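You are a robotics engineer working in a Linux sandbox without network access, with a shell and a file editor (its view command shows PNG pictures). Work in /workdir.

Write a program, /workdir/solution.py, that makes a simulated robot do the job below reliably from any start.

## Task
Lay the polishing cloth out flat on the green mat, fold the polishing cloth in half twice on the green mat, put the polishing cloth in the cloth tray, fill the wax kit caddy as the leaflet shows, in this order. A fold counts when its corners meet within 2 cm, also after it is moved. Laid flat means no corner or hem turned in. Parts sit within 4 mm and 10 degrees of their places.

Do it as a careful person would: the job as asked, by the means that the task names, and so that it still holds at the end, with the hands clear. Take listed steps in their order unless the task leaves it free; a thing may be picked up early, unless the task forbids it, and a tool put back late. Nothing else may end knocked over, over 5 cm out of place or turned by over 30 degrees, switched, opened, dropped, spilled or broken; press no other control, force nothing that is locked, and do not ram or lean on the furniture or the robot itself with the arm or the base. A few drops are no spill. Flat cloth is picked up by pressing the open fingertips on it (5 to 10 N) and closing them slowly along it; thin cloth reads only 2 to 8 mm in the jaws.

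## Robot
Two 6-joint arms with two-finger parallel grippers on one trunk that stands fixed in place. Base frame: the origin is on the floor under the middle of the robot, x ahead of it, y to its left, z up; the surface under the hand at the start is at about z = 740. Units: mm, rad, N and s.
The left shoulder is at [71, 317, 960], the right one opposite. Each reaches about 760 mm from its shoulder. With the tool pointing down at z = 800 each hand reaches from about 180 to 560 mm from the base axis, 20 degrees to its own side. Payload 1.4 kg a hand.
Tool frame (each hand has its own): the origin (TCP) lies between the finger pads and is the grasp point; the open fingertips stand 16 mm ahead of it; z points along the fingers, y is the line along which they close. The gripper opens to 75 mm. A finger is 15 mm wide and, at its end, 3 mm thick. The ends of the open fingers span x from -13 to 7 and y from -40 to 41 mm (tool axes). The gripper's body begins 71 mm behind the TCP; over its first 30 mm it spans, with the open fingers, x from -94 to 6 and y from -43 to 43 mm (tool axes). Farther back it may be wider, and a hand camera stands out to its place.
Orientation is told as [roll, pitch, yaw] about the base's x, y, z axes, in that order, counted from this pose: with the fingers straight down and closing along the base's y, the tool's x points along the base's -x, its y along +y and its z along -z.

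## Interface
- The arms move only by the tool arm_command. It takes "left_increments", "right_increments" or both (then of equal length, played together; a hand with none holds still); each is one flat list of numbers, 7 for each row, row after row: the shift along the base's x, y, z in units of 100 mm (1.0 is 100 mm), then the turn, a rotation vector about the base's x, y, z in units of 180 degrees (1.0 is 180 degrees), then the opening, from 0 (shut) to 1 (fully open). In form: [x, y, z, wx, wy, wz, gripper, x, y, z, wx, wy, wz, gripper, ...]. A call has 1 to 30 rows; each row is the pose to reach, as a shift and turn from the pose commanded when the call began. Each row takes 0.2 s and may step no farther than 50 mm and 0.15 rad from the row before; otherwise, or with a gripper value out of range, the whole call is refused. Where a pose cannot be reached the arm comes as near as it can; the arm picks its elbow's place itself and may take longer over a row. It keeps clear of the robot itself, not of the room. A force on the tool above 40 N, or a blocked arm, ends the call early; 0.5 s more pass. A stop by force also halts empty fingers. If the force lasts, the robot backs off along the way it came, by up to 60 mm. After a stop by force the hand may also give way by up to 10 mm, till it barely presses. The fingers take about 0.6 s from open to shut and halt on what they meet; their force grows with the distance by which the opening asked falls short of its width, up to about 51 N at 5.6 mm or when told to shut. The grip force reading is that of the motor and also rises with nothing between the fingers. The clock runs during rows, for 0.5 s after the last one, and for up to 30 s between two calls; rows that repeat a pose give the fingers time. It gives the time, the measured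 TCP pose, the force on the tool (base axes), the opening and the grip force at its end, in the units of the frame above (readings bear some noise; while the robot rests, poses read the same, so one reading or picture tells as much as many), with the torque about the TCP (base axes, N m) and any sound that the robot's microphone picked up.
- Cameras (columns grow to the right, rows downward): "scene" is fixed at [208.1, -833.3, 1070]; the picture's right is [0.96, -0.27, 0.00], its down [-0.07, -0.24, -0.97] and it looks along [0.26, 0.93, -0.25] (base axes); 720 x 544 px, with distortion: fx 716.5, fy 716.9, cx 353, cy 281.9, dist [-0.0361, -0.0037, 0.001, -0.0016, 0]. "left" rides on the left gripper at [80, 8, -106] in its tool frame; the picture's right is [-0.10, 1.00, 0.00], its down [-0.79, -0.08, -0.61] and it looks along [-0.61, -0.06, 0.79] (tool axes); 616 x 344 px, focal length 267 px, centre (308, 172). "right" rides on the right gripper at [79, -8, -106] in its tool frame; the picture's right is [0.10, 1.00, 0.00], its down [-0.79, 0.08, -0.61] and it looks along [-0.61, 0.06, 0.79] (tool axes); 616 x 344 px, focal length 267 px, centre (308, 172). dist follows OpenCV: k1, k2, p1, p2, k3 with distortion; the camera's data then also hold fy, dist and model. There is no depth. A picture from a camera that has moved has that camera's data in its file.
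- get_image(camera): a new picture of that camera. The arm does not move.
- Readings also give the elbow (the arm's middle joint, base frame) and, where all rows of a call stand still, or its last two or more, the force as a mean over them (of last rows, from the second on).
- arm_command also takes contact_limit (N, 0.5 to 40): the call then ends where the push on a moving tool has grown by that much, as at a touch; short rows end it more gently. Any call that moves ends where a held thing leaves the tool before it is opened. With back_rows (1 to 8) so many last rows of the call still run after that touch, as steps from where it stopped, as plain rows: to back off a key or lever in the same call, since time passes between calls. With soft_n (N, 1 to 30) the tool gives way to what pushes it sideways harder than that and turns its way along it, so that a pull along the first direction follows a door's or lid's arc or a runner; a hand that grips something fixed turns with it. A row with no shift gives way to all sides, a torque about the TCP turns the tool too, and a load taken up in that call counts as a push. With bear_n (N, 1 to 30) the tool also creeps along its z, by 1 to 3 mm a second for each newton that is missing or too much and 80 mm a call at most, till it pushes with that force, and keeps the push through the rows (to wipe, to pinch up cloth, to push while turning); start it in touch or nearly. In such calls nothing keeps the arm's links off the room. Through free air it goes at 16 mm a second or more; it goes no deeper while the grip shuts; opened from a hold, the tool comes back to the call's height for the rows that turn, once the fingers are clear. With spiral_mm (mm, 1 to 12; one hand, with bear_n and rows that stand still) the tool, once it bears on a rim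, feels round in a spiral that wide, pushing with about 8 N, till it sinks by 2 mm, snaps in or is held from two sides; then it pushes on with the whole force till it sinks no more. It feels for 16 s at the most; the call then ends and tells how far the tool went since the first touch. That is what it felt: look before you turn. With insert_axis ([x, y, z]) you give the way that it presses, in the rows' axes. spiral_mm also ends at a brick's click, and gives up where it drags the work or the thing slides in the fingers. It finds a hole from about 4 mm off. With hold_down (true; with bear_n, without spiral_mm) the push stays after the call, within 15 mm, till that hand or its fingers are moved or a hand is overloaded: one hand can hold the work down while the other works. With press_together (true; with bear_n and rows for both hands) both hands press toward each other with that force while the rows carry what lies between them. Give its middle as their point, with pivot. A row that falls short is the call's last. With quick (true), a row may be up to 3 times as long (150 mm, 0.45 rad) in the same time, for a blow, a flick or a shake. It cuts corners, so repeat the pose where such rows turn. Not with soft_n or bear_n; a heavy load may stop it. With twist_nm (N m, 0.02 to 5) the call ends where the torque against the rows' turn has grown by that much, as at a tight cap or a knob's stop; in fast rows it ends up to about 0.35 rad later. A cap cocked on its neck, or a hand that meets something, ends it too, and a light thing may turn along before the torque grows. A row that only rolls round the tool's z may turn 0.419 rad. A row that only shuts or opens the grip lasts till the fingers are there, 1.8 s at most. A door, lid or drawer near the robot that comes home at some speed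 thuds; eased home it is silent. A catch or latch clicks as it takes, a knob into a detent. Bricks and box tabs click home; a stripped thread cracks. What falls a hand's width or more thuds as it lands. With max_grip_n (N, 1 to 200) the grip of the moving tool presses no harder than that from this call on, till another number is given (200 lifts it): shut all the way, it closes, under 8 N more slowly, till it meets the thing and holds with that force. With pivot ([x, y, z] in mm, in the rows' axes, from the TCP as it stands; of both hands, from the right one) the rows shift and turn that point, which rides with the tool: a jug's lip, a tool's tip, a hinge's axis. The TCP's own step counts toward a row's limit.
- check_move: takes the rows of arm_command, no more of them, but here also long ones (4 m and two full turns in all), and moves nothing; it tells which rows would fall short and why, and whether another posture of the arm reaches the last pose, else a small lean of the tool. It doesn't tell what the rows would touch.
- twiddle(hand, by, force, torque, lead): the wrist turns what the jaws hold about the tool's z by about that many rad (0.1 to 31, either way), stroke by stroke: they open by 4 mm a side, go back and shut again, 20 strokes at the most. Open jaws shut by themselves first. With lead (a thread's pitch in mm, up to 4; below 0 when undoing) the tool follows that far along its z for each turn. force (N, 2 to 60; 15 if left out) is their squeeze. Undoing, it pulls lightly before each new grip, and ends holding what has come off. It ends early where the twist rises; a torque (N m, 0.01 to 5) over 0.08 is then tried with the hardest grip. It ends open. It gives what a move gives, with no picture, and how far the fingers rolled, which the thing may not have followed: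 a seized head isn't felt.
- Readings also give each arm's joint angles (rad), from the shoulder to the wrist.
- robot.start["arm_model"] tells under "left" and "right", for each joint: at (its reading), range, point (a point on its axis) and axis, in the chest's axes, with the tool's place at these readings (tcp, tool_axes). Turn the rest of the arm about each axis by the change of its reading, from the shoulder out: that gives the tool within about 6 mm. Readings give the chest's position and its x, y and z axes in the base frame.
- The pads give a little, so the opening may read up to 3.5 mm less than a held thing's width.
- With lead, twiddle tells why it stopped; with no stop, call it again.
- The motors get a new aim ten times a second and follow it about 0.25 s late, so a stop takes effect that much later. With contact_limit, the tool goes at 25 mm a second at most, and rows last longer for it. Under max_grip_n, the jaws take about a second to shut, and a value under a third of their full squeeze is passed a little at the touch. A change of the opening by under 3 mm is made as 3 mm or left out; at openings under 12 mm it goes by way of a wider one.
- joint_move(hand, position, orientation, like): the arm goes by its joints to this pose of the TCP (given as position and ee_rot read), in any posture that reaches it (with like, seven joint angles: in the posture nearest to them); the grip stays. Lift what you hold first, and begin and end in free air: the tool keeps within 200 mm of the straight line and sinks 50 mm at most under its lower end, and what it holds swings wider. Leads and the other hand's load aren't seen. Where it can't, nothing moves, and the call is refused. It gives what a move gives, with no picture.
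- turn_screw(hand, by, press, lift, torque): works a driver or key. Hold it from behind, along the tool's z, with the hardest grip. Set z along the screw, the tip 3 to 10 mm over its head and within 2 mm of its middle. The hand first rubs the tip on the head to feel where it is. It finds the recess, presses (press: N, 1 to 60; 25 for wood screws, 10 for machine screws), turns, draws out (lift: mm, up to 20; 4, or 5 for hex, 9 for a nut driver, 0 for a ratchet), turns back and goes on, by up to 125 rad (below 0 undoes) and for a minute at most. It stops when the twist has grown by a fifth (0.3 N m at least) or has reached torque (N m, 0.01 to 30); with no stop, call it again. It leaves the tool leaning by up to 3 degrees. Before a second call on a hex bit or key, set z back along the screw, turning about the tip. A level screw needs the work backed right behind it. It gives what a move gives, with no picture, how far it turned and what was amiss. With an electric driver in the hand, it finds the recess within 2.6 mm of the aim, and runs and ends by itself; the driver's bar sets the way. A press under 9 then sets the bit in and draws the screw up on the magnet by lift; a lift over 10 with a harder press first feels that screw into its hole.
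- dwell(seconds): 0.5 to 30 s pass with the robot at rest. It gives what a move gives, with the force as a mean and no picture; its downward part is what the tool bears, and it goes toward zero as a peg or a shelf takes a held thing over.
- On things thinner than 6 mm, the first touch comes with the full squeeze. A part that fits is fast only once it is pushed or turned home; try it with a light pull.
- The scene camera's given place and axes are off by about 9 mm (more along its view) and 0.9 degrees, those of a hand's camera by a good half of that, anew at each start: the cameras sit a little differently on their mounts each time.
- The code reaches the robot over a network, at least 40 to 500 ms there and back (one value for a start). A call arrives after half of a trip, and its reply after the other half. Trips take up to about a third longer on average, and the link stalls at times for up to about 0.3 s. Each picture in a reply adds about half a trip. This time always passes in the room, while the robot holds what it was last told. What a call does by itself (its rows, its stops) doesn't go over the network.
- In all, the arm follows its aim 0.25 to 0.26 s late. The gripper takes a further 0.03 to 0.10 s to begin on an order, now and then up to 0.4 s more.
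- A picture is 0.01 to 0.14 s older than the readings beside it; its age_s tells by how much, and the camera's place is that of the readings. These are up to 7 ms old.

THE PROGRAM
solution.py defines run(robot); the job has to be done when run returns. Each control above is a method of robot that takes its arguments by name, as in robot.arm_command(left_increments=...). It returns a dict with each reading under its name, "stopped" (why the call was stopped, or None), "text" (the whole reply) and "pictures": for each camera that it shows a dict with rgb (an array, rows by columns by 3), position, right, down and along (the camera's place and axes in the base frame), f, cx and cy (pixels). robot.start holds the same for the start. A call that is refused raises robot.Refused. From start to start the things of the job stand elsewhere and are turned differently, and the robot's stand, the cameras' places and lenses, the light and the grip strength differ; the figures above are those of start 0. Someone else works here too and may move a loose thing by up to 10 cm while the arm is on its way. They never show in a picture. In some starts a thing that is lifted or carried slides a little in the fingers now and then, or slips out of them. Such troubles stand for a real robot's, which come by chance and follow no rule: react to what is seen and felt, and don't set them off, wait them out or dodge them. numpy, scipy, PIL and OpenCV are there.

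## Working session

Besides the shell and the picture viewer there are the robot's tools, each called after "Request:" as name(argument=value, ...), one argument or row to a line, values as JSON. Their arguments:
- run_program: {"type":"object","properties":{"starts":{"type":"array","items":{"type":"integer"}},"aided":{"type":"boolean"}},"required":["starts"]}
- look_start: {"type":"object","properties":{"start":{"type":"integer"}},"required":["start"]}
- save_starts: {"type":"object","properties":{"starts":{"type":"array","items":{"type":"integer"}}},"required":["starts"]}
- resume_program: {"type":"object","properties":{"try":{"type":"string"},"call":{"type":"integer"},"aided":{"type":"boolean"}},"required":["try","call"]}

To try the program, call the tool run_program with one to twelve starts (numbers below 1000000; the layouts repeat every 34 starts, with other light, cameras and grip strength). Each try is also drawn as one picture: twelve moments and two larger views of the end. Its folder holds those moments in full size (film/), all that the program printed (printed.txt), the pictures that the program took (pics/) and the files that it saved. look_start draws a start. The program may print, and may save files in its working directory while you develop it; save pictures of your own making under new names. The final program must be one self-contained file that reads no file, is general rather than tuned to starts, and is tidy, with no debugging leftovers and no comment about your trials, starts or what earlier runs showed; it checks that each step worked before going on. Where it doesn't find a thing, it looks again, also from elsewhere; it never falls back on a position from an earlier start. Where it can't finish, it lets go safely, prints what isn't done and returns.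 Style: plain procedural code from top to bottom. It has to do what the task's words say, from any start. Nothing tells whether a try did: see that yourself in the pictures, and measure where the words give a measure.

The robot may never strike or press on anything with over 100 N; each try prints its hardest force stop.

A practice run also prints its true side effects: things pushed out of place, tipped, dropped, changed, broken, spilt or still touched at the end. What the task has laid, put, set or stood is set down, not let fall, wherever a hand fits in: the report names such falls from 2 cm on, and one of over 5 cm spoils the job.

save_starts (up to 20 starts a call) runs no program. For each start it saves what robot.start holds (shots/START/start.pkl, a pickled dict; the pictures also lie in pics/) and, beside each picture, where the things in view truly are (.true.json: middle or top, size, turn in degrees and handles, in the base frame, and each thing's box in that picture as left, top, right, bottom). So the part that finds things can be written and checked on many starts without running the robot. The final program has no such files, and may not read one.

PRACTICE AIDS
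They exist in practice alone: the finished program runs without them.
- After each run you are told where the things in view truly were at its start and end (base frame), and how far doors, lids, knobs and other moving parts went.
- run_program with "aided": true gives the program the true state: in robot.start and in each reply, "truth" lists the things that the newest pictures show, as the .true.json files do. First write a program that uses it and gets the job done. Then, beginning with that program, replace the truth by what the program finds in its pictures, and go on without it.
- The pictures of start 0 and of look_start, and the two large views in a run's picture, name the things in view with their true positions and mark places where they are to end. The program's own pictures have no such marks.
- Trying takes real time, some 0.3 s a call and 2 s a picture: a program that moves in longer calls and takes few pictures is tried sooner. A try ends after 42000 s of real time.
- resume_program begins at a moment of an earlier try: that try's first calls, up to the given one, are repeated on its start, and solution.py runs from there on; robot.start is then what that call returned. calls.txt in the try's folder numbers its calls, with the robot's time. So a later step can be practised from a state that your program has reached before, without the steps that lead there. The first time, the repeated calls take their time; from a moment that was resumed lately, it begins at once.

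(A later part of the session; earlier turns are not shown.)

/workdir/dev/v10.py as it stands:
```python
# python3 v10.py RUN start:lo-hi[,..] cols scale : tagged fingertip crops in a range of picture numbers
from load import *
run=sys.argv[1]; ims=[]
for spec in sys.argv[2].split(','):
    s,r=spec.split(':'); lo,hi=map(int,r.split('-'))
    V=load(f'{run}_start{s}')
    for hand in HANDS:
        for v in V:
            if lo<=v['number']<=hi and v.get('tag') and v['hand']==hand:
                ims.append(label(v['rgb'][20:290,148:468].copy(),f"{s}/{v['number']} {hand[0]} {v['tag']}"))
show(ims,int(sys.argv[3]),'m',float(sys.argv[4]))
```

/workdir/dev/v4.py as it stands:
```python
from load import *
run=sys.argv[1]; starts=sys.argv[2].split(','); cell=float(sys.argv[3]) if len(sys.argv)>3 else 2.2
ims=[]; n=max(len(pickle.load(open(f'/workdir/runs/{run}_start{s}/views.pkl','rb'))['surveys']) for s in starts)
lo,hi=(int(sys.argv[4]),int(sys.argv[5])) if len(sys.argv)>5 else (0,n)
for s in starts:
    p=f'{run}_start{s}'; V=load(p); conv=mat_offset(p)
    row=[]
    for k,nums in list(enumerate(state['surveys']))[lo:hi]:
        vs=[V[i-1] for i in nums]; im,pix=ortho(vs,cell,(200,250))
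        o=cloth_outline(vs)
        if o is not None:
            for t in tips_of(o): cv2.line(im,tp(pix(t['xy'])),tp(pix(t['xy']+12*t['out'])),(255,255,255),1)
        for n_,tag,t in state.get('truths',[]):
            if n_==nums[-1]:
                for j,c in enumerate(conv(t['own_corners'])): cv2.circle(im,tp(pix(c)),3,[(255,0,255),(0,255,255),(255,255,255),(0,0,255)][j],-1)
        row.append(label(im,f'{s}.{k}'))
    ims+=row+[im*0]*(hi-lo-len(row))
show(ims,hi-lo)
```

View /workdir/view/m.png

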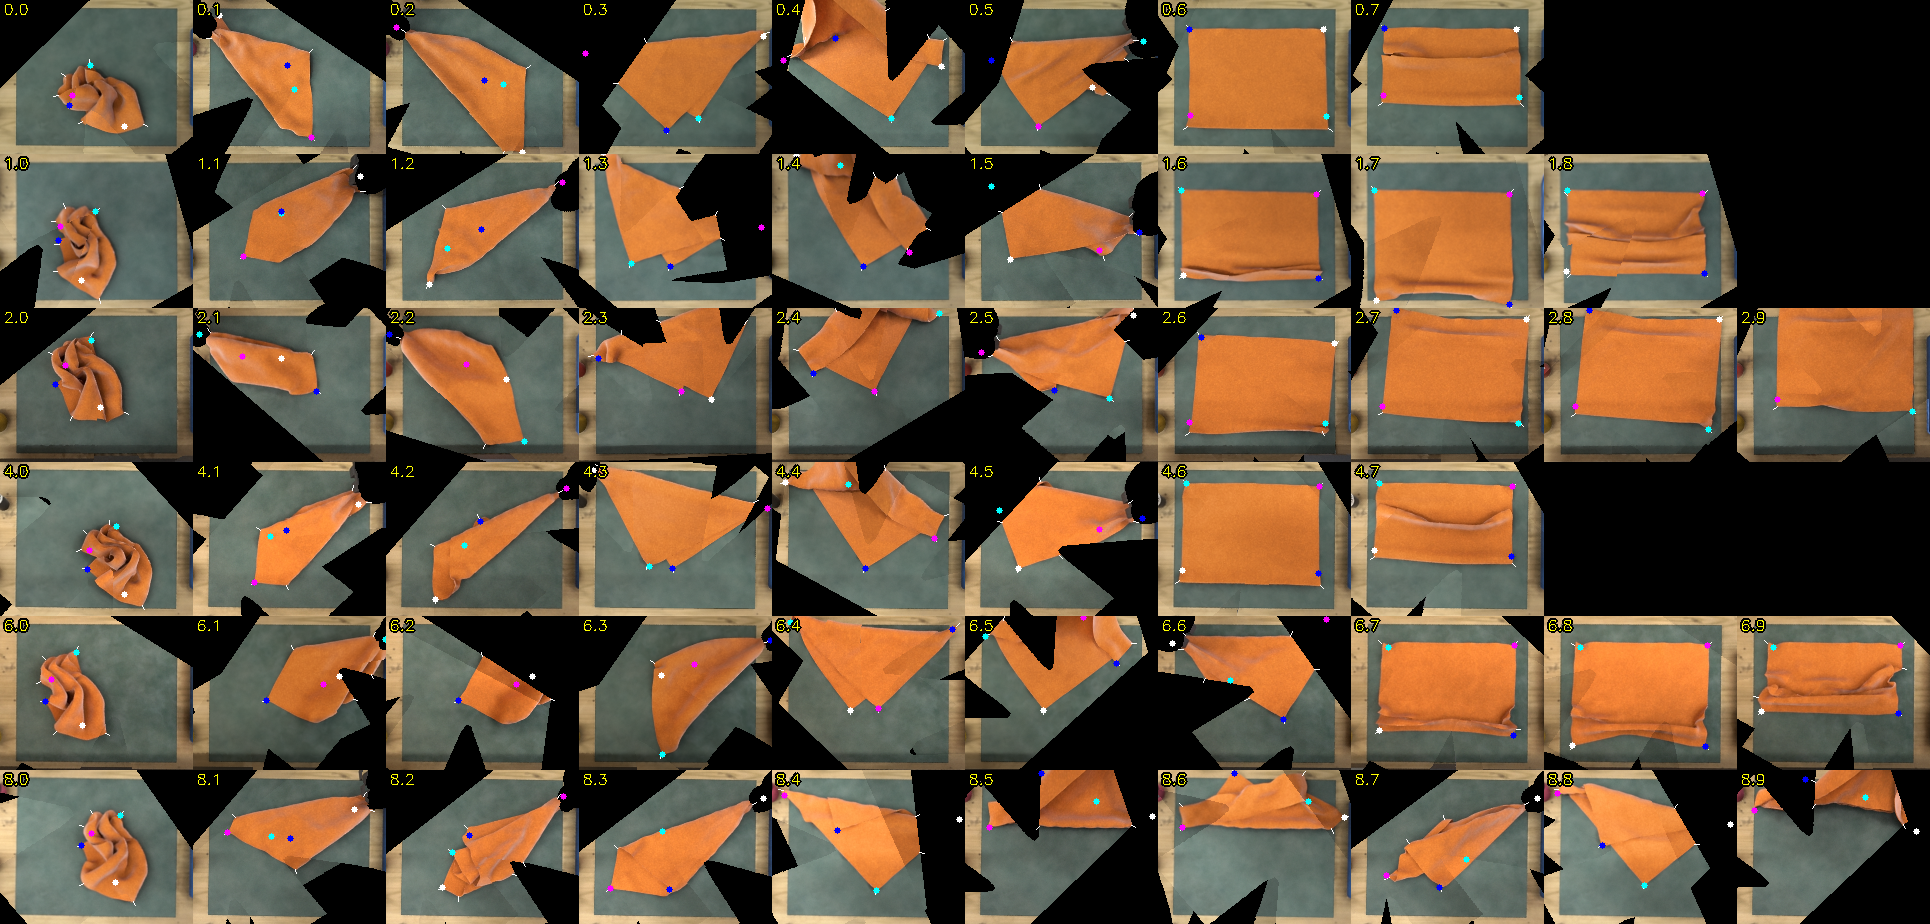

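```bash
cd /workdir; for s in 9 11 13 17 22 26; do echo "== $s"; grep -E "PARAMS|TAIL|TRACES|CHAIN|TROUBLE|CORNERS|DEPTH|FLAT|GIVEUP|RIM|DONE|ACT (brush|fold|lay2|stow)|out of reach|Error|line [0-9]" runs/019_start$s/log.txt | sed -E 's/np.float64//g; s/array//g' | cut -c1-170; done
```

```text
== 9
  31.6    91 layout 9 PARAMS ['A', 16, 7, 10, 90]
  90.8   514 TAIL [345, 303]
 167.0   945 TAIL [399]
 240.1  1645 TRACES [ 9.9 25.5]
 334.8  2523 GIVEUP Traceback (most recent call last):
  File "solution.py", line 1686, in run
  File "solution.py", line 1418, in open_up
  File "solution.py", line 1390, in lay_by_hem
  File "solution.py", line 1301, in lay
  File "solution.py", line 1203, in lift_and_lay
  File "solution.py", line 572, in carry
  File "solution.py", line 381, in play
== 11
  33.3    93 layout 11 PARAMS ['B', 16, 7, 14, 90]
  83.5   412 TAIL [372, 283, 294]
 139.6   755 TAIL [417, 386, 337]
 209.9  1413 TRACES [18.  10.4]
 348.2  2530 CHAIN True
 359.8  2558 CORNERS [[-105, 155], [-117, -199], [101, -202], [115, 139]] sides [354. 219. 342. 220.] [412. 410.] area 0.749
 359.8  2558 DEPTH 221.00287827314213 p
 359.8  2559 ACT brush [([-95.9, 141. ]), ([-106.2, -190.7])] [-1.  0.] 90.99712172685787 [(-14, 0), (45, 0)]
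 375.7  2614   right 12 rows to [198.2 -97.9 761.5] off [46.6 11.6 -1. ] F [10.8, -0.4, 6.2] w 0.0  [('right hand out of reach, approached as far as the arm can', "row 11
 375.7  2614   left 12 rows to [214.2 241.6 761.5] off [-20.1  -1.2   4.1] F [4.0, -0.5, -1.0] w 0.0  [('right hand out of reach, approached as far as the arm can', "row 
 375.7  2614   TEXT ["right hand out of reach, approached as far as the arm can: row 11 (row 11: the arm would meet the robot's body; short by 6.0 mm and 0.0 rad)"]
 376.6  2616   right 3 rows to [183.2 -97.2 761.5] off [61.5 10.9 -1.1] F [9.0, 0.2, 6.3] w 0.0  [('right hand out of reach, approached as far as the arm can', "row 1 (ro
 376.6  2616   left 3 rows to [214.2 241.6 761.5] off [-21.9  -1.1   3.9] F [5.5, -0.6, -2.0] w 0.0  [('right hand out of reach, approached as far as the arm can', "row 1
 376.6  2616   TEXT ["right hand out of reach, approached as far as the arm can: row 1 (row 1: the arm would meet the robot's body; short by 30.0 mm and 0.087 rad)"]
 377.5  2618   right 3 rows to [168.3 -96.5 761.5] off [75.9  9.6 -1.3] F [8.8, -0.8, 6.1] w 0.0  [('left hand out of reach, approached as far as the arm can', "row 1 (ro
 377.5  2618   left 3 rows to [214.2 241.6 761.5] off [-22.1  -1.1   3.8] F [4.1, -1.2, 0.3] w 0.0  [('left hand out of reach, approached as far as the arm can', "row 1 (
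 377.5  2618   TEXT ["left hand out of reach, approached as far as the arm can: row 1 (row 1: the arm would meet the robot's body; short by 8.0 mm and 0.017 rad)", "right
 382.6  2629   right 9 rows to [243.4 -86.4 835.3] off [-49.7 -20.8 -48.7] F [-0.8, -1.4, -1.0] w 0.0  [('left hand out of reach, approached as far as the arm can', "row 
 382.6  2629   left 9 rows to [192.4 241.1 840.3] off [ -2.9   1.2 -43. ] F [2.5, -0.5, -1.9] w 0.0  [('left hand out of reach, approached as far as the arm can', "row 5 
 382.6  2629   TEXT ["left hand out of reach, approached as far as the arm can: row 5 (row 5: the arm would meet the robot's body; short by 4.0 mm and 0.0 rad)"]
 395.4  2657 CORNERS [[-145, 151], [-118, -198], [102, -202], [115, 139]] sides [350. 221. 342. 261.] [432. 410.] area 0.796
 395.4  2657 DEPTH 222.8510850468819 u
 395.4  2657 ACT brush [([-76.5, 137.2]), ([ -47. , -185.9])] [ 1. -0.] 85.0 [(-14, 0), (45, 0)]
 427.8  2776 CORNERS [[-95, 159], [-89, -195], [112, -203], [115, 139]] sides [354. 202. 342. 211.] [417. 392.] area 0.691
 427.8  2776 CORNERS [[-95, 159], [-89, -195], [112, -203], [115, 139]] sides [354. 202. 342. 211.] [417. 392.] area 0.691
 427.8  2776 NOT FLAT
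== 13
  27.1    81 layout 13 PARAMS ['C', 16, 7, 10, 45]
  71.0   463 TAIL [318, 277]
 117.2   745 TAIL [429, 336, 307]
 164.1  1055 TRACES [54.4 13.1]
 262.7  2053 CHAIN True
 274.2  2088 CORNERS [[-131, 173], [-126, -188], [104, -195], [125, 158]] sides [361. 230. 354. 256.] [437. 427.] area 0.850
 274.2  2088 DEPTH 242.63200858559594 f
 274.2  2088 ACT brush [([ 91.6, 148. ]), ([  91.4, -178.4])] [ 1. -0.] 85.0 [(0, 16), (30, 24)]
 310.9  2263 CORNERS [[-85, 176], [-103, -178], [189, -190], [205, 155]] sides [355. 293. 345. 291.] [457. 454.] area 0.973
 310.9  2263 DEPTH 293.0105782451287 p
 310.9  2264 ACT brush [([-73.8, 163.4]), ([ -92.4, -166.4])] [-1.   0.1] 50.38575752682959 [(0, 0), (60, 0)]
 347.5  2421 CORNERS [[-119, 181], [-149, -174], [148, -199], [176, 152]] sides [356. 298. 352. 296.] [464. 460.] area 0.994
 347.5  2421 CORNERS [[-119, 181], [-149, -174], [148, -199], [176, 152]] sides [356. 298. 352. 296.] [464. 460.] area 0.994
 347.5  2421 FLAT
 347.5  2431 ACT fold 0.33397333832938475 [  0.  -23.4] 38.72584642271457
 391.2  2639 DONE True
 402.3  2662 CORNERS [[-171, 56], [61, -210], [173, -123], [-65, 153]] sides [353. 141. 364. 144.] [387. 383.] area 0.503
 402.3  2662 ACT fold2 right 3 0.4884152730518303 26 [(0, 40, -24), (0, 40, 32)]
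 427.1  2745 RIM False 0.7380952380952381 0.0
 432.0  2760 ACT fold2 right 6 0.5320387797569921 33 [(0, 40, -28), (0, 40, 32)]
 452.1  2878 RIM False 0.7619047619047619 0.0
 457.4  2894 ACT fold2 right 9 0.5317763581054632 31 [(0, 40, -28), (0, 40, 32)]
 472.2  2976 RIM True 1.0 2.5
 491.6  3171 ACT lay2 1.035827097042494 [  40. -130.] -49.18781818210693
 515.5  3407 DONE True
 523.4  3433 CORNERS [[-82, -44], [1, -178], [149, -94], [60, 50]] sides [158. 171. 169. 169.] [236. 236.] area 0.279
 528.0  3443 ACT stow
 558.4  3646 DONE True
== 17
  32.3    93 layout 17 PARAMS ['A', 11, 7, 14, 45]
  90.9   481 TAIL [368, 335, 269]
 139.4   790 TAIL [415, 312]
 185.2  1108 TRACES [30.4  8.2]
 306.7  2283   left 3 rows to [307.6 177.4 764. ] off [  4.  -21.9   5.4] F [0.5, -1.1, -0.4] w 11.6  [('left hand out of reach, approached as far as the arm can', "row 1
 306.7  2283   right 3 rows to [ 309.6 -171.   764. ] off [ 4.9  7.6 -0.9] F [0.4, 0.3, 2.4] w 12.6  [('left hand out of reach, approached as far as the arm can', "row 1 
 306.7  2283   TEXT ["left hand out of reach, approached as far as the arm can: row 1 (row 1: the arm can't take that pose from this posture; short by 0.0 mm and 0.07 rad
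 309.5  2308 CHAIN True
 323.2  2347 CORNERS [[-148, 163], [-152, -169], [111, -189], [112, 163]] sides [332. 264. 352. 260.] [437. 424.] area 0.859
 323.2  2347 DEPTH 256.20273076720446 u
 323.2  2347 ACT brush [([-75.3, 146.4]), ([ -83.8, -181. ])] [1. 0.] 85.0 [(-30, 0), (14, 0)]
 363.9  2499 CORNERS [[-100, 158], [-82, -184], [109, -190], [106, 162]] sides [343. 191. 352. 206.] [406. 394.] area 0.681
 363.9  2499 CORNERS [[-100, 158], [-82, -184], [109, -190], [106, 162]] sides [343. 191. 352. 206.] [406. 394.] area 0.681
 363.9  2499 NOT FLAT
== 22
  36.2   102 layout 22 PARAMS ['B', 11, 7, 10, 90]
  85.2   400 TAIL [307, 251]
 170.2   896 TAIL [405, 336]
 243.6  1612 TRACES [ 8.8 35.6]
 354.9  2470 CHAIN True
 364.0  2491 CORNERS [[-116, 162], [-115, -192], [103, -194], [97, 157]] sides [354. 218. 351. 213.] [418. 409.] area 0.725
 364.0  2491 DEPTH 215.9552428809414 p
 364.0  2492 ACT brush [([-104.4,  150.9]), ([-102. , -180.6])] [-1. -0.] 96.0447571190586 [(14, 0), (45, 0)]
 400.4  2603 CORNERS [[-152, 155], [-181, -185], [103, -194], [98, 157]] sides [341. 284. 351. 249.] [432. 441.] area 0.863
 400.4  2603 DEPTH 245.81578583843867 u
 400.4  2603 ACT brush [([-83. , 147.9]), ([-112.5, -178.6])] [ 1. -0.] 85.0 [(14, 0), (45, 12)]
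 436.5  2710 CORNERS [[-150, 139], [-105, -209], [103, -195], [96, 158]] sides [351. 209. 353. 247.] [419. 419.] area 0.770
 436.5  2710 DEPTH 220.74670036849554 p
 436.5  2711 ACT brush [([-138.9,  128.5]), ([ -94.5, -193.5])] [-1.  -0.1] 91.25329963150446 [(14, 0), (45, 0)]
 459.3  2802   right 8 rows to [267.8  52.8 835.4] off [  2.6  -2.9 -36.9] F [-5.3, -6.9, 0.8] w 0.0  [('left hand out of reach, approached as far as the arm can', "row 5
 459.3  2802   left 8 rows to [189.3 364.8 845. ] off [ -1.   -2.8 -34. ] F [4.4, 1.7, -2.1] w 0.0  [('left hand out of reach, approached as far as the arm can', "row 5 (
 459.3  2802   TEXT ["left hand out of reach, approached as far as the arm can: row 5 (row 5: the arm would meet the robot's body; short by 7.0 mm and 0.035 rad)"]
 473.9  2837 CORNERS [[-156, 147], [-173, -212], [104, -196], [98, 157]] sides [359. 277. 354. 254.] [431. 457.] area 0.897
 473.9  2837 DEPTH 258.2246387617431 u
 473.9  2837 ACT brush [([-94.6, 134.6]), ([-106.1, -193.6])] [1. 0.] 85.0 [(14, 0), (45, 12)]
 506.8  2955 CORNERS [[-109, 143], [-85, -210], [105, -194], [93, 155]] sides [354. 191. 350. 203.] [399. 407.] area 0.670
 506.8  2955 CORNERS [[-109, 143], [-85, -210], [105, -194], [93, 155]] sides [354. 191. 350. 203.] [399. 407.] area 0.670
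 506.8  2955 NOT FLAT
== 26
  32.1    93 layout 26 PARAMS ['C', 11, 7, 14, 90]
  83.3   459 TAIL [389]
 153.8   962 CHAIN False
 208.2  1388 TAIL [395, 308]
 289.3  2093 CHAIN False
 303.8  2129 CORNERS [[70, 185], [129, -205], [154, -218], [84, 185]] sides [395.  28. 409.  14.] [412. 392.] area 0.295
 303.8  2129 CORNERS [[70, 185], [129, -205], [154, -218], [84, 185]] sides [395.  28. 409.  14.] [412. 392.] area 0.295
 303.8  2129 NOT FLAT
```

```bash
cd /workdir/dev; python3 v4.py 019 9,11,13,17,22,26 2.6 0 10; cp ../view/m.png ../view/m1.png; python3 v4.py 019 2,11,13,22 1.6 9 15
```

```text
(no output)
```

View /workdir/view/m1.png

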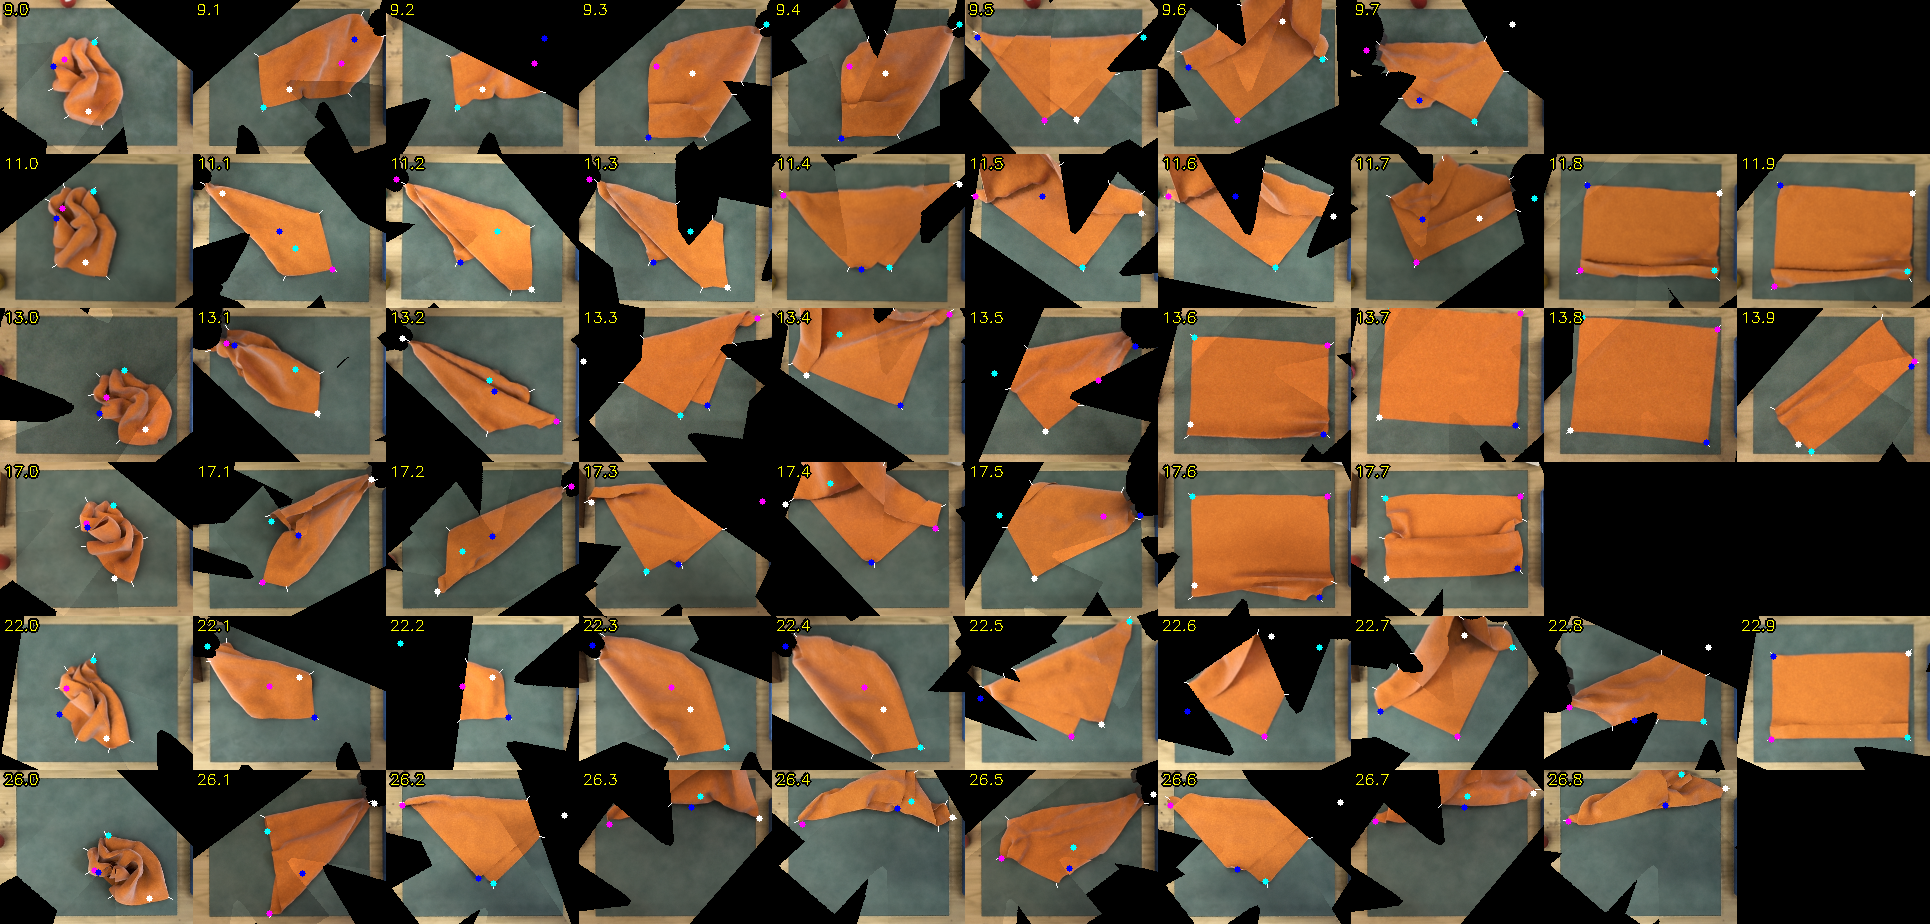

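View /workdir/view/m.png

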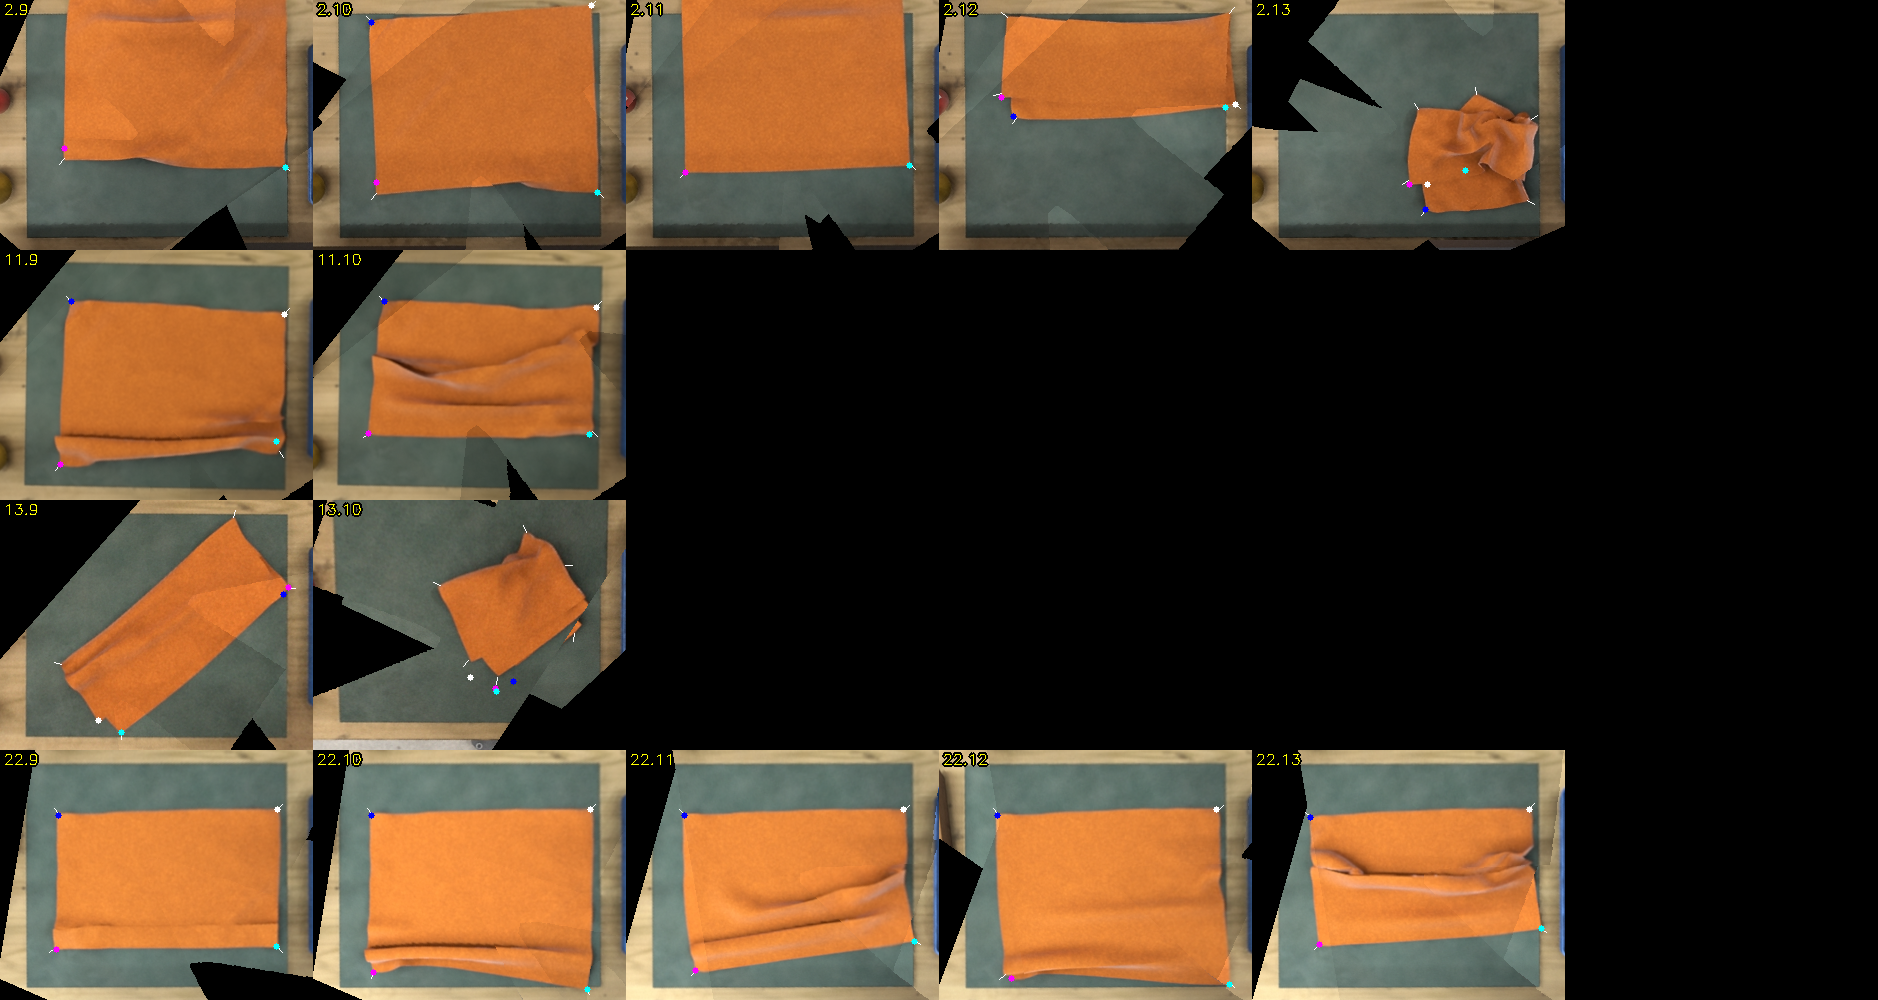

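```bash
cd /workdir; for s in 13 2; do echo == $s; awk '/FLAT/{f=1} f' runs/019_start$s/log.txt | grep -E "TRUTH|PINCHED|ACT|shifts|GAP|RIM|TEXT|surprise [0-9]{2}|BEYOND" | sed -E 's/np.float64//g; s/array//g' | cut -c1-220; done; tail -3 runs/019_start9/log.txt | cut -c1-400; grep -h "w 0.0" runs/019_start*/log.txt | wc -l; grep -H "PINCHED" runs/019_start*/log.txt | grep ", 0.0," | cut -c1-120
```

```text
== 13
 347.5  2431 ACT fold 0.33397333832938475 [  0.  -23.4] 38.72584642271457
 373.9  2502   TEXT ['stopped in row 11 (right hand): the held thing left the tool; the commanded pose is now the measured one']
 377.7  2537 PINCHED [('left', 8.4, 0, -95, 0), ('right', 2.2, 0, 84, 0)]
 377.7  2538 shifts [(50.0), (60.0), (0.0), (0.0), (0.0), (0.0), (0.0)]
 377.7  2538 GAP 75
 381.8  2565 TRUTH hanging [[14, -236, 22], [-192, 42, 13], [-225, 42, 47], [-6, -241, 21]] open 0.12 top 170.0 sides [346.  47. 359.  21.] diag [367. 339.]
 381.8  2565 GAP 29
 386.0  2598 TRUTH held [[62, -210, 1], [-173, 54, 1], [-154, 93, 2], [51, -202, 6]] open 0.52 top 22.0 sides [353.  43. 359.  14.] diag [372. 340.]
 388.9  2629 GAP 101
 402.3  2662 TRUTH survey [[62, -210, 1], [-172, 56, 1], [-153, 92, 3], [51, -202, 6]] open 0.52 top 20.0 sides [354.  41. 358.  14.] diag [371. 341.]
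 402.3  2662 ACT fold2 right 3 0.4884152730518303 26 [(0, 40, -24), (0, 40, 32)]
 422.8  2718   TEXT ['stopped in row 10 (right hand): the held thing left the tool; the commanded pose is now the measured one']
 427.1  2744 PINCHED [('right', 0.0, 0, 40, 32)]
 427.1  2745 RIM False 0.7380952380952381 0.0
 432.0  2760 ACT fold2 right 6 0.5320387797569921 33 [(0, 40, -28), (0, 40, 32)]
 452.1  2875   TEXT ['stopped in row 4 (right hand): the held thing left the tool; the commanded pose is now the measured one']
 452.1  2877 PINCHED [('right', 0.0, 0, 40, 32)]
 452.1  2878 RIM False 0.7619047619047619 0.0
 457.4  2894 ACT fold2 right 9 0.5317763581054632 31 [(0, 40, -28), (0, 40, 32)]
 472.2  2973 PINCHED [('right', 2.5, 0, 40, 32)]
 472.2  2976 RIM True 1.0 2.5
 491.6  3170 PINCHED [('left', 1.9, 0, 40, -28)]
 491.6  3171 ACT lay2 1.035827097042494 [  40. -130.] -49.18781818210693
 491.6  3171 shifts [(0.0), (0.0), (0.0), (0.0), (0.0), (0.0), (0.0)]
 491.6  3173 GAP 19
 497.8  3252 TRUTH hanging [[-170, 13, 25], [-172, 12, 29], [-147, 46, 14], [-162, 10, 44]] open 0.1 top 204.0 sides [ 5. 45. 49. 21.] diag [42. 18.]
 497.8  3255 GAP 17
 505.6  3336 TRUTH held [[-101, -42, 1], [-105, -44, 3], [-81, -4, 1], [-89, -71, 1]] open 0.25 top 38.0 sides [ 5. 47. 67. 31.] diag [43. 31.]
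 513.2  3392 GAP 32
 521.4  3424     mat points 91 of 269 rms 0.83 surprise 17.4 shift [ 1.   2.2 -9.9] turn [ 0.2  1.9 -0.1]
 523.4  3433 TRUTH survey [[-101, -42, 1], [-105, -43, 3], [-83, -1, 1], [-89, -71, 1]] open 0.27 top 35.0 sides [ 5. 47. 70. 31.] diag [45. 32.]
 528.0  3443 ACT stow
 549.0  3577 PINCHED [('right', 4.2, 0, 119, 0)]
 554.6  3622 TRUTH held [[-71, -267, -2], [-77, -279, -2], [-56, -262, 3], [-15, -299, -2]] open 0.19 top 51.0 sides [13. 27. 55. 64.] diag [17. 65.]
 560.1  3651 TRUTH end [[-70, -268, -2], [-78, -275, -2], [-57, -259, -1], [-15, -299, -2]] open 0.21 top 49.0 sides [11. 26. 58. 63.] diag [16. 67.]
== 2
 461.4  2664 ACT fold 0.46560796205556165 [104. -33.] 0.23903574242603245
 494.1  2793 PINCHED [('left', 2.6, 0, -88, -12), ('right', 6.3, 0, 91, 0)]
 494.1  2793 shifts [(0.0), (0.0), (0.0), (0.0), (0.0), (0.0), (0.0)]
 494.1  2793 GAP 67
 497.2  2812 TRUTH hanging [[-79, 151, 48], [-68, -205, 29], [-53, -226, 46], [-76, 126, 13]] open 0.14 top 172.0 sides [357.  31. 354.  43.] diag [378. 331.]
 497.2  2812 GAP 101
 501.2  2841 TRUTH held [[45, 151, 1], [29, -207, 3], [32, -224, 1], [15, 132, 1]] open 0.52 top 22.0 sides [358.  17. 356.  36.] diag [375. 339.]
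 503.4  2858 GAP 101
 516.6  2891 TRUTH survey [[45, 151, 1], [28, -207, 3], [32, -224, 0], [15, 132, 1]] open 0.53 top 18.0 sides [358.  18. 356.  36.] diag [375. 339.]
 516.6  2891 ACT fold2 right 3 2.404915698122862 22 [(59, 60, 0), (0, 0, 40)]
 537.0  2971 PINCHED [('right', 2.0, 0, 0, 40)]
 537.0  2974 RIM True 1.0 2.0
 555.9  3117 PINCHED [('left', 3.0, 59, 60, 0)]
 555.9  3117 ACT lay2 inf [ -40. -130.] -89.75134565828637
 555.9  3120 shifts [(0.0), (20.0), (80.0), 0.0, 0.0, 0.0, 0.0]
 555.9  3120 BEYOND right [[321.0, 137.0, 813.0], [312.0, 149.0, 838.0], [304.0, 160.0, 862.0], [296.0, 172.0, 886.0], [269.0, 208.0, 915.0]]
 555.9  3120 BEYOND right [[317.0, 132.0, 818.0], [309.0, 142.0, 841.0], [301.0, 153.0, 864.0], [292.0, 164.0, 887.0]]
 555.9  3121 BEYOND right [[314.0, 126.0, 822.0], [305.0, 136.0, 844.0], [297.0, 146.0, 866.0], [289.0, 157.0, 887.0]]
 555.9  3121 BEYOND right [[311.0, 120.0, 827.0], [302.0, 130.0, 848.0], [293.0, 140.0, 868.0], [285.0, 150.0, 888.0]]
 555.9  3121 BEYOND right [[307.0, 114.0, 831.0], [298.0, 123.0, 851.0], [290.0, 133.0, 870.0], [282.0, 143.0, 889.0]]
 555.9  3121 BEYOND right [[304.0, 109.0, 836.0], [295.0, 117.0, 854.0], [286.0, 126.0, 872.0], [278.0, 136.0, 890.0]]
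 555.9  3121 BEYOND right [[300.0, 103.0, 840.0], [291.0, 111.0, 858.0], [282.0, 119.0, 874.0], [274.0, 129.0, 890.0]]
 555.9  3121 BEYOND right [[297.0, 97.0, 845.0], [288.0, 104.0, 861.0], [279.0, 112.0, 876.0], [271.0, 122.0, 891.0]]
 555.9  3121 BEYOND right [[293.0, 92.0, 849.0], [284.0, 98.0, 864.0], [275.0, 106.0, 878.0], [267.0, 115.0, 892.0]]
 555.9  3121 BEYOND right [[290.0, 86.0, 854.0], [280.0, 92.0, 868.0], [272.0, 99.0, 881.0], [264.0, 107.0, 893.0]]
 555.9  3121 BEYOND right [[287.0, 80.0, 858.0], [277.0, 85.0, 871.0], [268.0, 92.0, 883.0], [260.0, 100.0, 893.0]]
 555.9  3121 BEYOND right [[283.0, 74.0, 862.0], [273.0, 79.0, 875.0], [264.0, 85.0, 885.0]]
 555.9  3121 BEYOND right [[280.0, 69.0, 867.0], [270.0, 73.0, 878.0], [261.0, 78.0, 887.0]]
 555.9  3121 BEYOND right [[276.0, 63.0, 871.0], [266.0, 66.0, 881.0]]
 555.9  3121 BEYOND right [[273.0, 57.0, 876.0], [263.0, 60.0, 885.0]]
 555.9  3121 BEYOND right [[270.0, 52.0, 880.0]]
 555.9  3122 GAP 15
 569.5  3257 TRUTH hanging [[-40, 126, 18], [-40, 84, 50], [-75, 124, 24], [-94, 136, 42]] open 0.11 top 207.0 sides [53. 59. 29. 60.] diag [36. 75.]
 569.5  3257 BEYOND right [[225.0, 145.0, 876.0], [225.0, 145.0, 855.0], [226.0, 135.0, 839.0], [226.0, 119.0, 826.0], [226.0, 103.0, 812.0], [226.0, 87.0, 798.0], [226.0, 70.0, 788.0], [226.0, 49.0, 787.0], [226.0, 30.0
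 569.5  3257 BEYOND right [[223.0, 137.0, 878.0], [223.0, 138.0, 859.0], [223.0, 129.0, 844.0], [224.0, 114.0, 831.0], [224.0, 99.0, 819.0], [225.0, 85.0, 806.0], [225.0, 68.0, 796.0], [226.0, 49.0, 795.0], [226.0, 30.0,
 569.5  3257 BEYOND right [[220.0, 130.0, 880.0], [220.0, 132.0, 862.0], [221.0, 123.0, 849.0], [222.0, 109.0, 837.0], [222.0, 95.0, 826.0], [223.0, 82.0, 813.0], [224.0, 67.0, 804.0], [225.0, 48.0, 803.0], [227.0, 31.0,
 569.5  3257 BEYOND right [[218.0, 125.0, 866.0], [219.0, 117.0, 853.0], [220.0, 104.0, 843.0], [221.0, 91.0, 832.0], [222.0, 79.0, 821.0], [224.0, 65.0, 812.0], [225.0, 48.0, 811.0], [227.0, 32.0, 807.0], [227.0, 24.0, 
 569.5  3257 BEYOND right [[215.0, 118.0, 869.0], [216.0, 111.0, 858.0], [217.0, 99.0, 849.0], [219.0, 87.0, 839.0], [221.0, 76.0, 828.0], [223.0, 63.0, 820.0], [225.0, 47.0, 819.0], [227.0, 32.0, 815.0], [228.0, 25.0, 7
 569.5  3257 BEYOND right [[213.0, 111.0, 872.0], [214.0, 105.0, 862.0], [215.0, 94.0, 855.0], [217.0, 83.0, 846.0], [220.0, 73.0, 836.0], [222.0, 62.0, 827.0], [225.0, 47.0, 827.0], [228.0, 33.0, 823.0], [228.0, 26.0, 8
 569.5  3257 BEYOND right [[210.0, 104.0, 876.0], [212.0, 98.0, 867.0], [213.0, 88.0, 860.0], [216.0, 79.0, 853.0], [219.0, 71.0, 843.0], [221.0, 60.0, 835.0], [225.0, 47.0, 835.0], [228.0, 34.0, 831.0], [229.0, 27.0, 81
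 569.5  3257 BEYOND right [[208.0, 98.0, 879.0], [209.0, 92.0, 872.0], [211.0, 83.0, 866.0], [214.0, 75.0, 859.0], [217.0, 68.0, 850.0], [221.0, 59.0, 843.0], [224.0, 46.0, 843.0], [228.0, 34.0, 839.0], [229.0, 28.0, 819
 569.5  3257 BEYOND right [[207.0, 86.0, 876.0], [209.0, 78.0, 872.0], [213.0, 71.0, 866.0], [216.0, 65.0, 858.0], [220.0, 57.0, 851.0], [224.0, 46.0, 851.0], [229.0, 35.0, 847.0], [230.0, 29.0, 827.0]]
 569.5  3257 BEYOND right [[207.0, 73.0, 878.0], [211.0, 67.0, 873.0], [215.0, 62.0, 865.0], [219.0, 55.0, 859.0], [224.0, 45.0, 859.0], [229.0, 36.0, 855.0], [230.0, 30.0, 835.0]]
 569.5  3257 BEYOND right [[209.0, 64.0, 880.0], [214.0, 60.0, 873.0], [219.0, 54.0, 866.0], [224.0, 45.0, 867.0], [229.0, 36.0, 863.0], [231.0, 31.0, 843.0]]
 569.5  3257 BEYOND right [[213.0, 57.0, 880.0], [218.0, 52.0, 874.0], [224.0, 45.0, 874.0], [230.0, 37.0, 871.0], [231.0, 32.0, 851.0]]
 569.5  3257 BEYOND right [[217.0, 51.0, 882.0], [224.0, 44.0, 882.0], [230.0, 38.0, 879.0], [232.0, 33.0, 859.0]]
 569.5  3257 BEYOND right [[232.0, 34.0, 867.0]]
 569.5  3257 BEYOND right [[233.0, 35.0, 875.0]]
 569.5  3257 BEYOND right [[233.0, 36.0, 883.0]]
 569.5  3260 GAP 18
 579.8  3334 TRUTH held [[-92, 12, 5], [-72, -90, 1], [-94, -33, 5], [-132, -37, 5]] open 0.24 top 120.0 sides [104.  61.  38.  63.] diag [45. 80.]
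 582.3  3369 GAP 15
 583.7  3379   TEXT ['right hand out of reach, approached as far as the arm can: row 1 (row 1: the arm would meet the other arm; short by 14.0 mm and 0.0 rad)']
 592.2  3422 TRUTH survey [[-95, -1, 1], [-72, -90, 1], [-94, -30, 1], [-134, -27, 1]] open 0.29 top 44.0 sides [92. 64. 40. 47.] diag [29. 88.]
 596.2  3430 ACT stow
 610.4  3497 PINCHED [('right', 2.0, 0, 93, 0)]
 615.8  3532 TRUTH held [[-18, -224, 29], [-51, -382, 3], [2, -211, 12], [-44, -168, 1]] open 0.35 top 45.0 sides [163. 179.  64.  68.] diag [ 29. 214.]
 621.4  3561 TRUTH end [[-18, -224, 30], [-52, -379, 3], [2, -211, 13], [-44, -168, 1]] open 0.35 top 50.0 sides [161. 177.  64.  68.] diag [ 29. 211.]
Refused: row 3 steps farther than a row can; nothing moved

327
runs/019_start11/log.txt: 156.4   904 PINCHED [('right', 0.0, 0, 45, -12)]
runs/019_start11/log.txt: 250.6  1737 PINCHED [('right', 0.0, 0, 61, 0)]
runs/019_start13/log.txt: 427.1  2744 PINCHED [('right', 0.0, 0, 40, 32)]
runs/019_start13/log.txt: 452.1  2877 PINCHED [('right', 0.0, 0, 40, 32)]
runs/019_start22/log.txt: 116.5   527 PINCHED [('left', 0.0, 0, 232, 0)]
runs/019_start22/log.txt: 185.4  1045 PINCHED [('right', 0.0, 0, 55, 12)]
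runs/019_start22/log.txt: 285.7  1841 PINCHED [('left', 0.0, 7, -21, 28)]
runs/019_start6/log.txt: 118.6   638 PINCHED [('right', 0.0, 0, 107, 0)]
runs/019_start9/log.txt: 117.0   630 PINCHED [('right', 0.0, 0, 143, 0)]
runs/019_start9/log.txt: 183.3  1102 PINCHED [('left', 0.0, 0, -45, 0)]
```

```bash
cd /workdir/dev; n13=$(awk '/FLAT/{f=1} f&&/picture/{print $4; exit}' ../runs/019_start13/log.txt); n2=$(awk '/FLAT/{f=1} f&&/picture/{print $4; exit}' ../runs/019_start2/log.txt); echo $n13 $n2; python3 v10.py 019 13:$n13-999 8 0.75
```

```text
69 97
```

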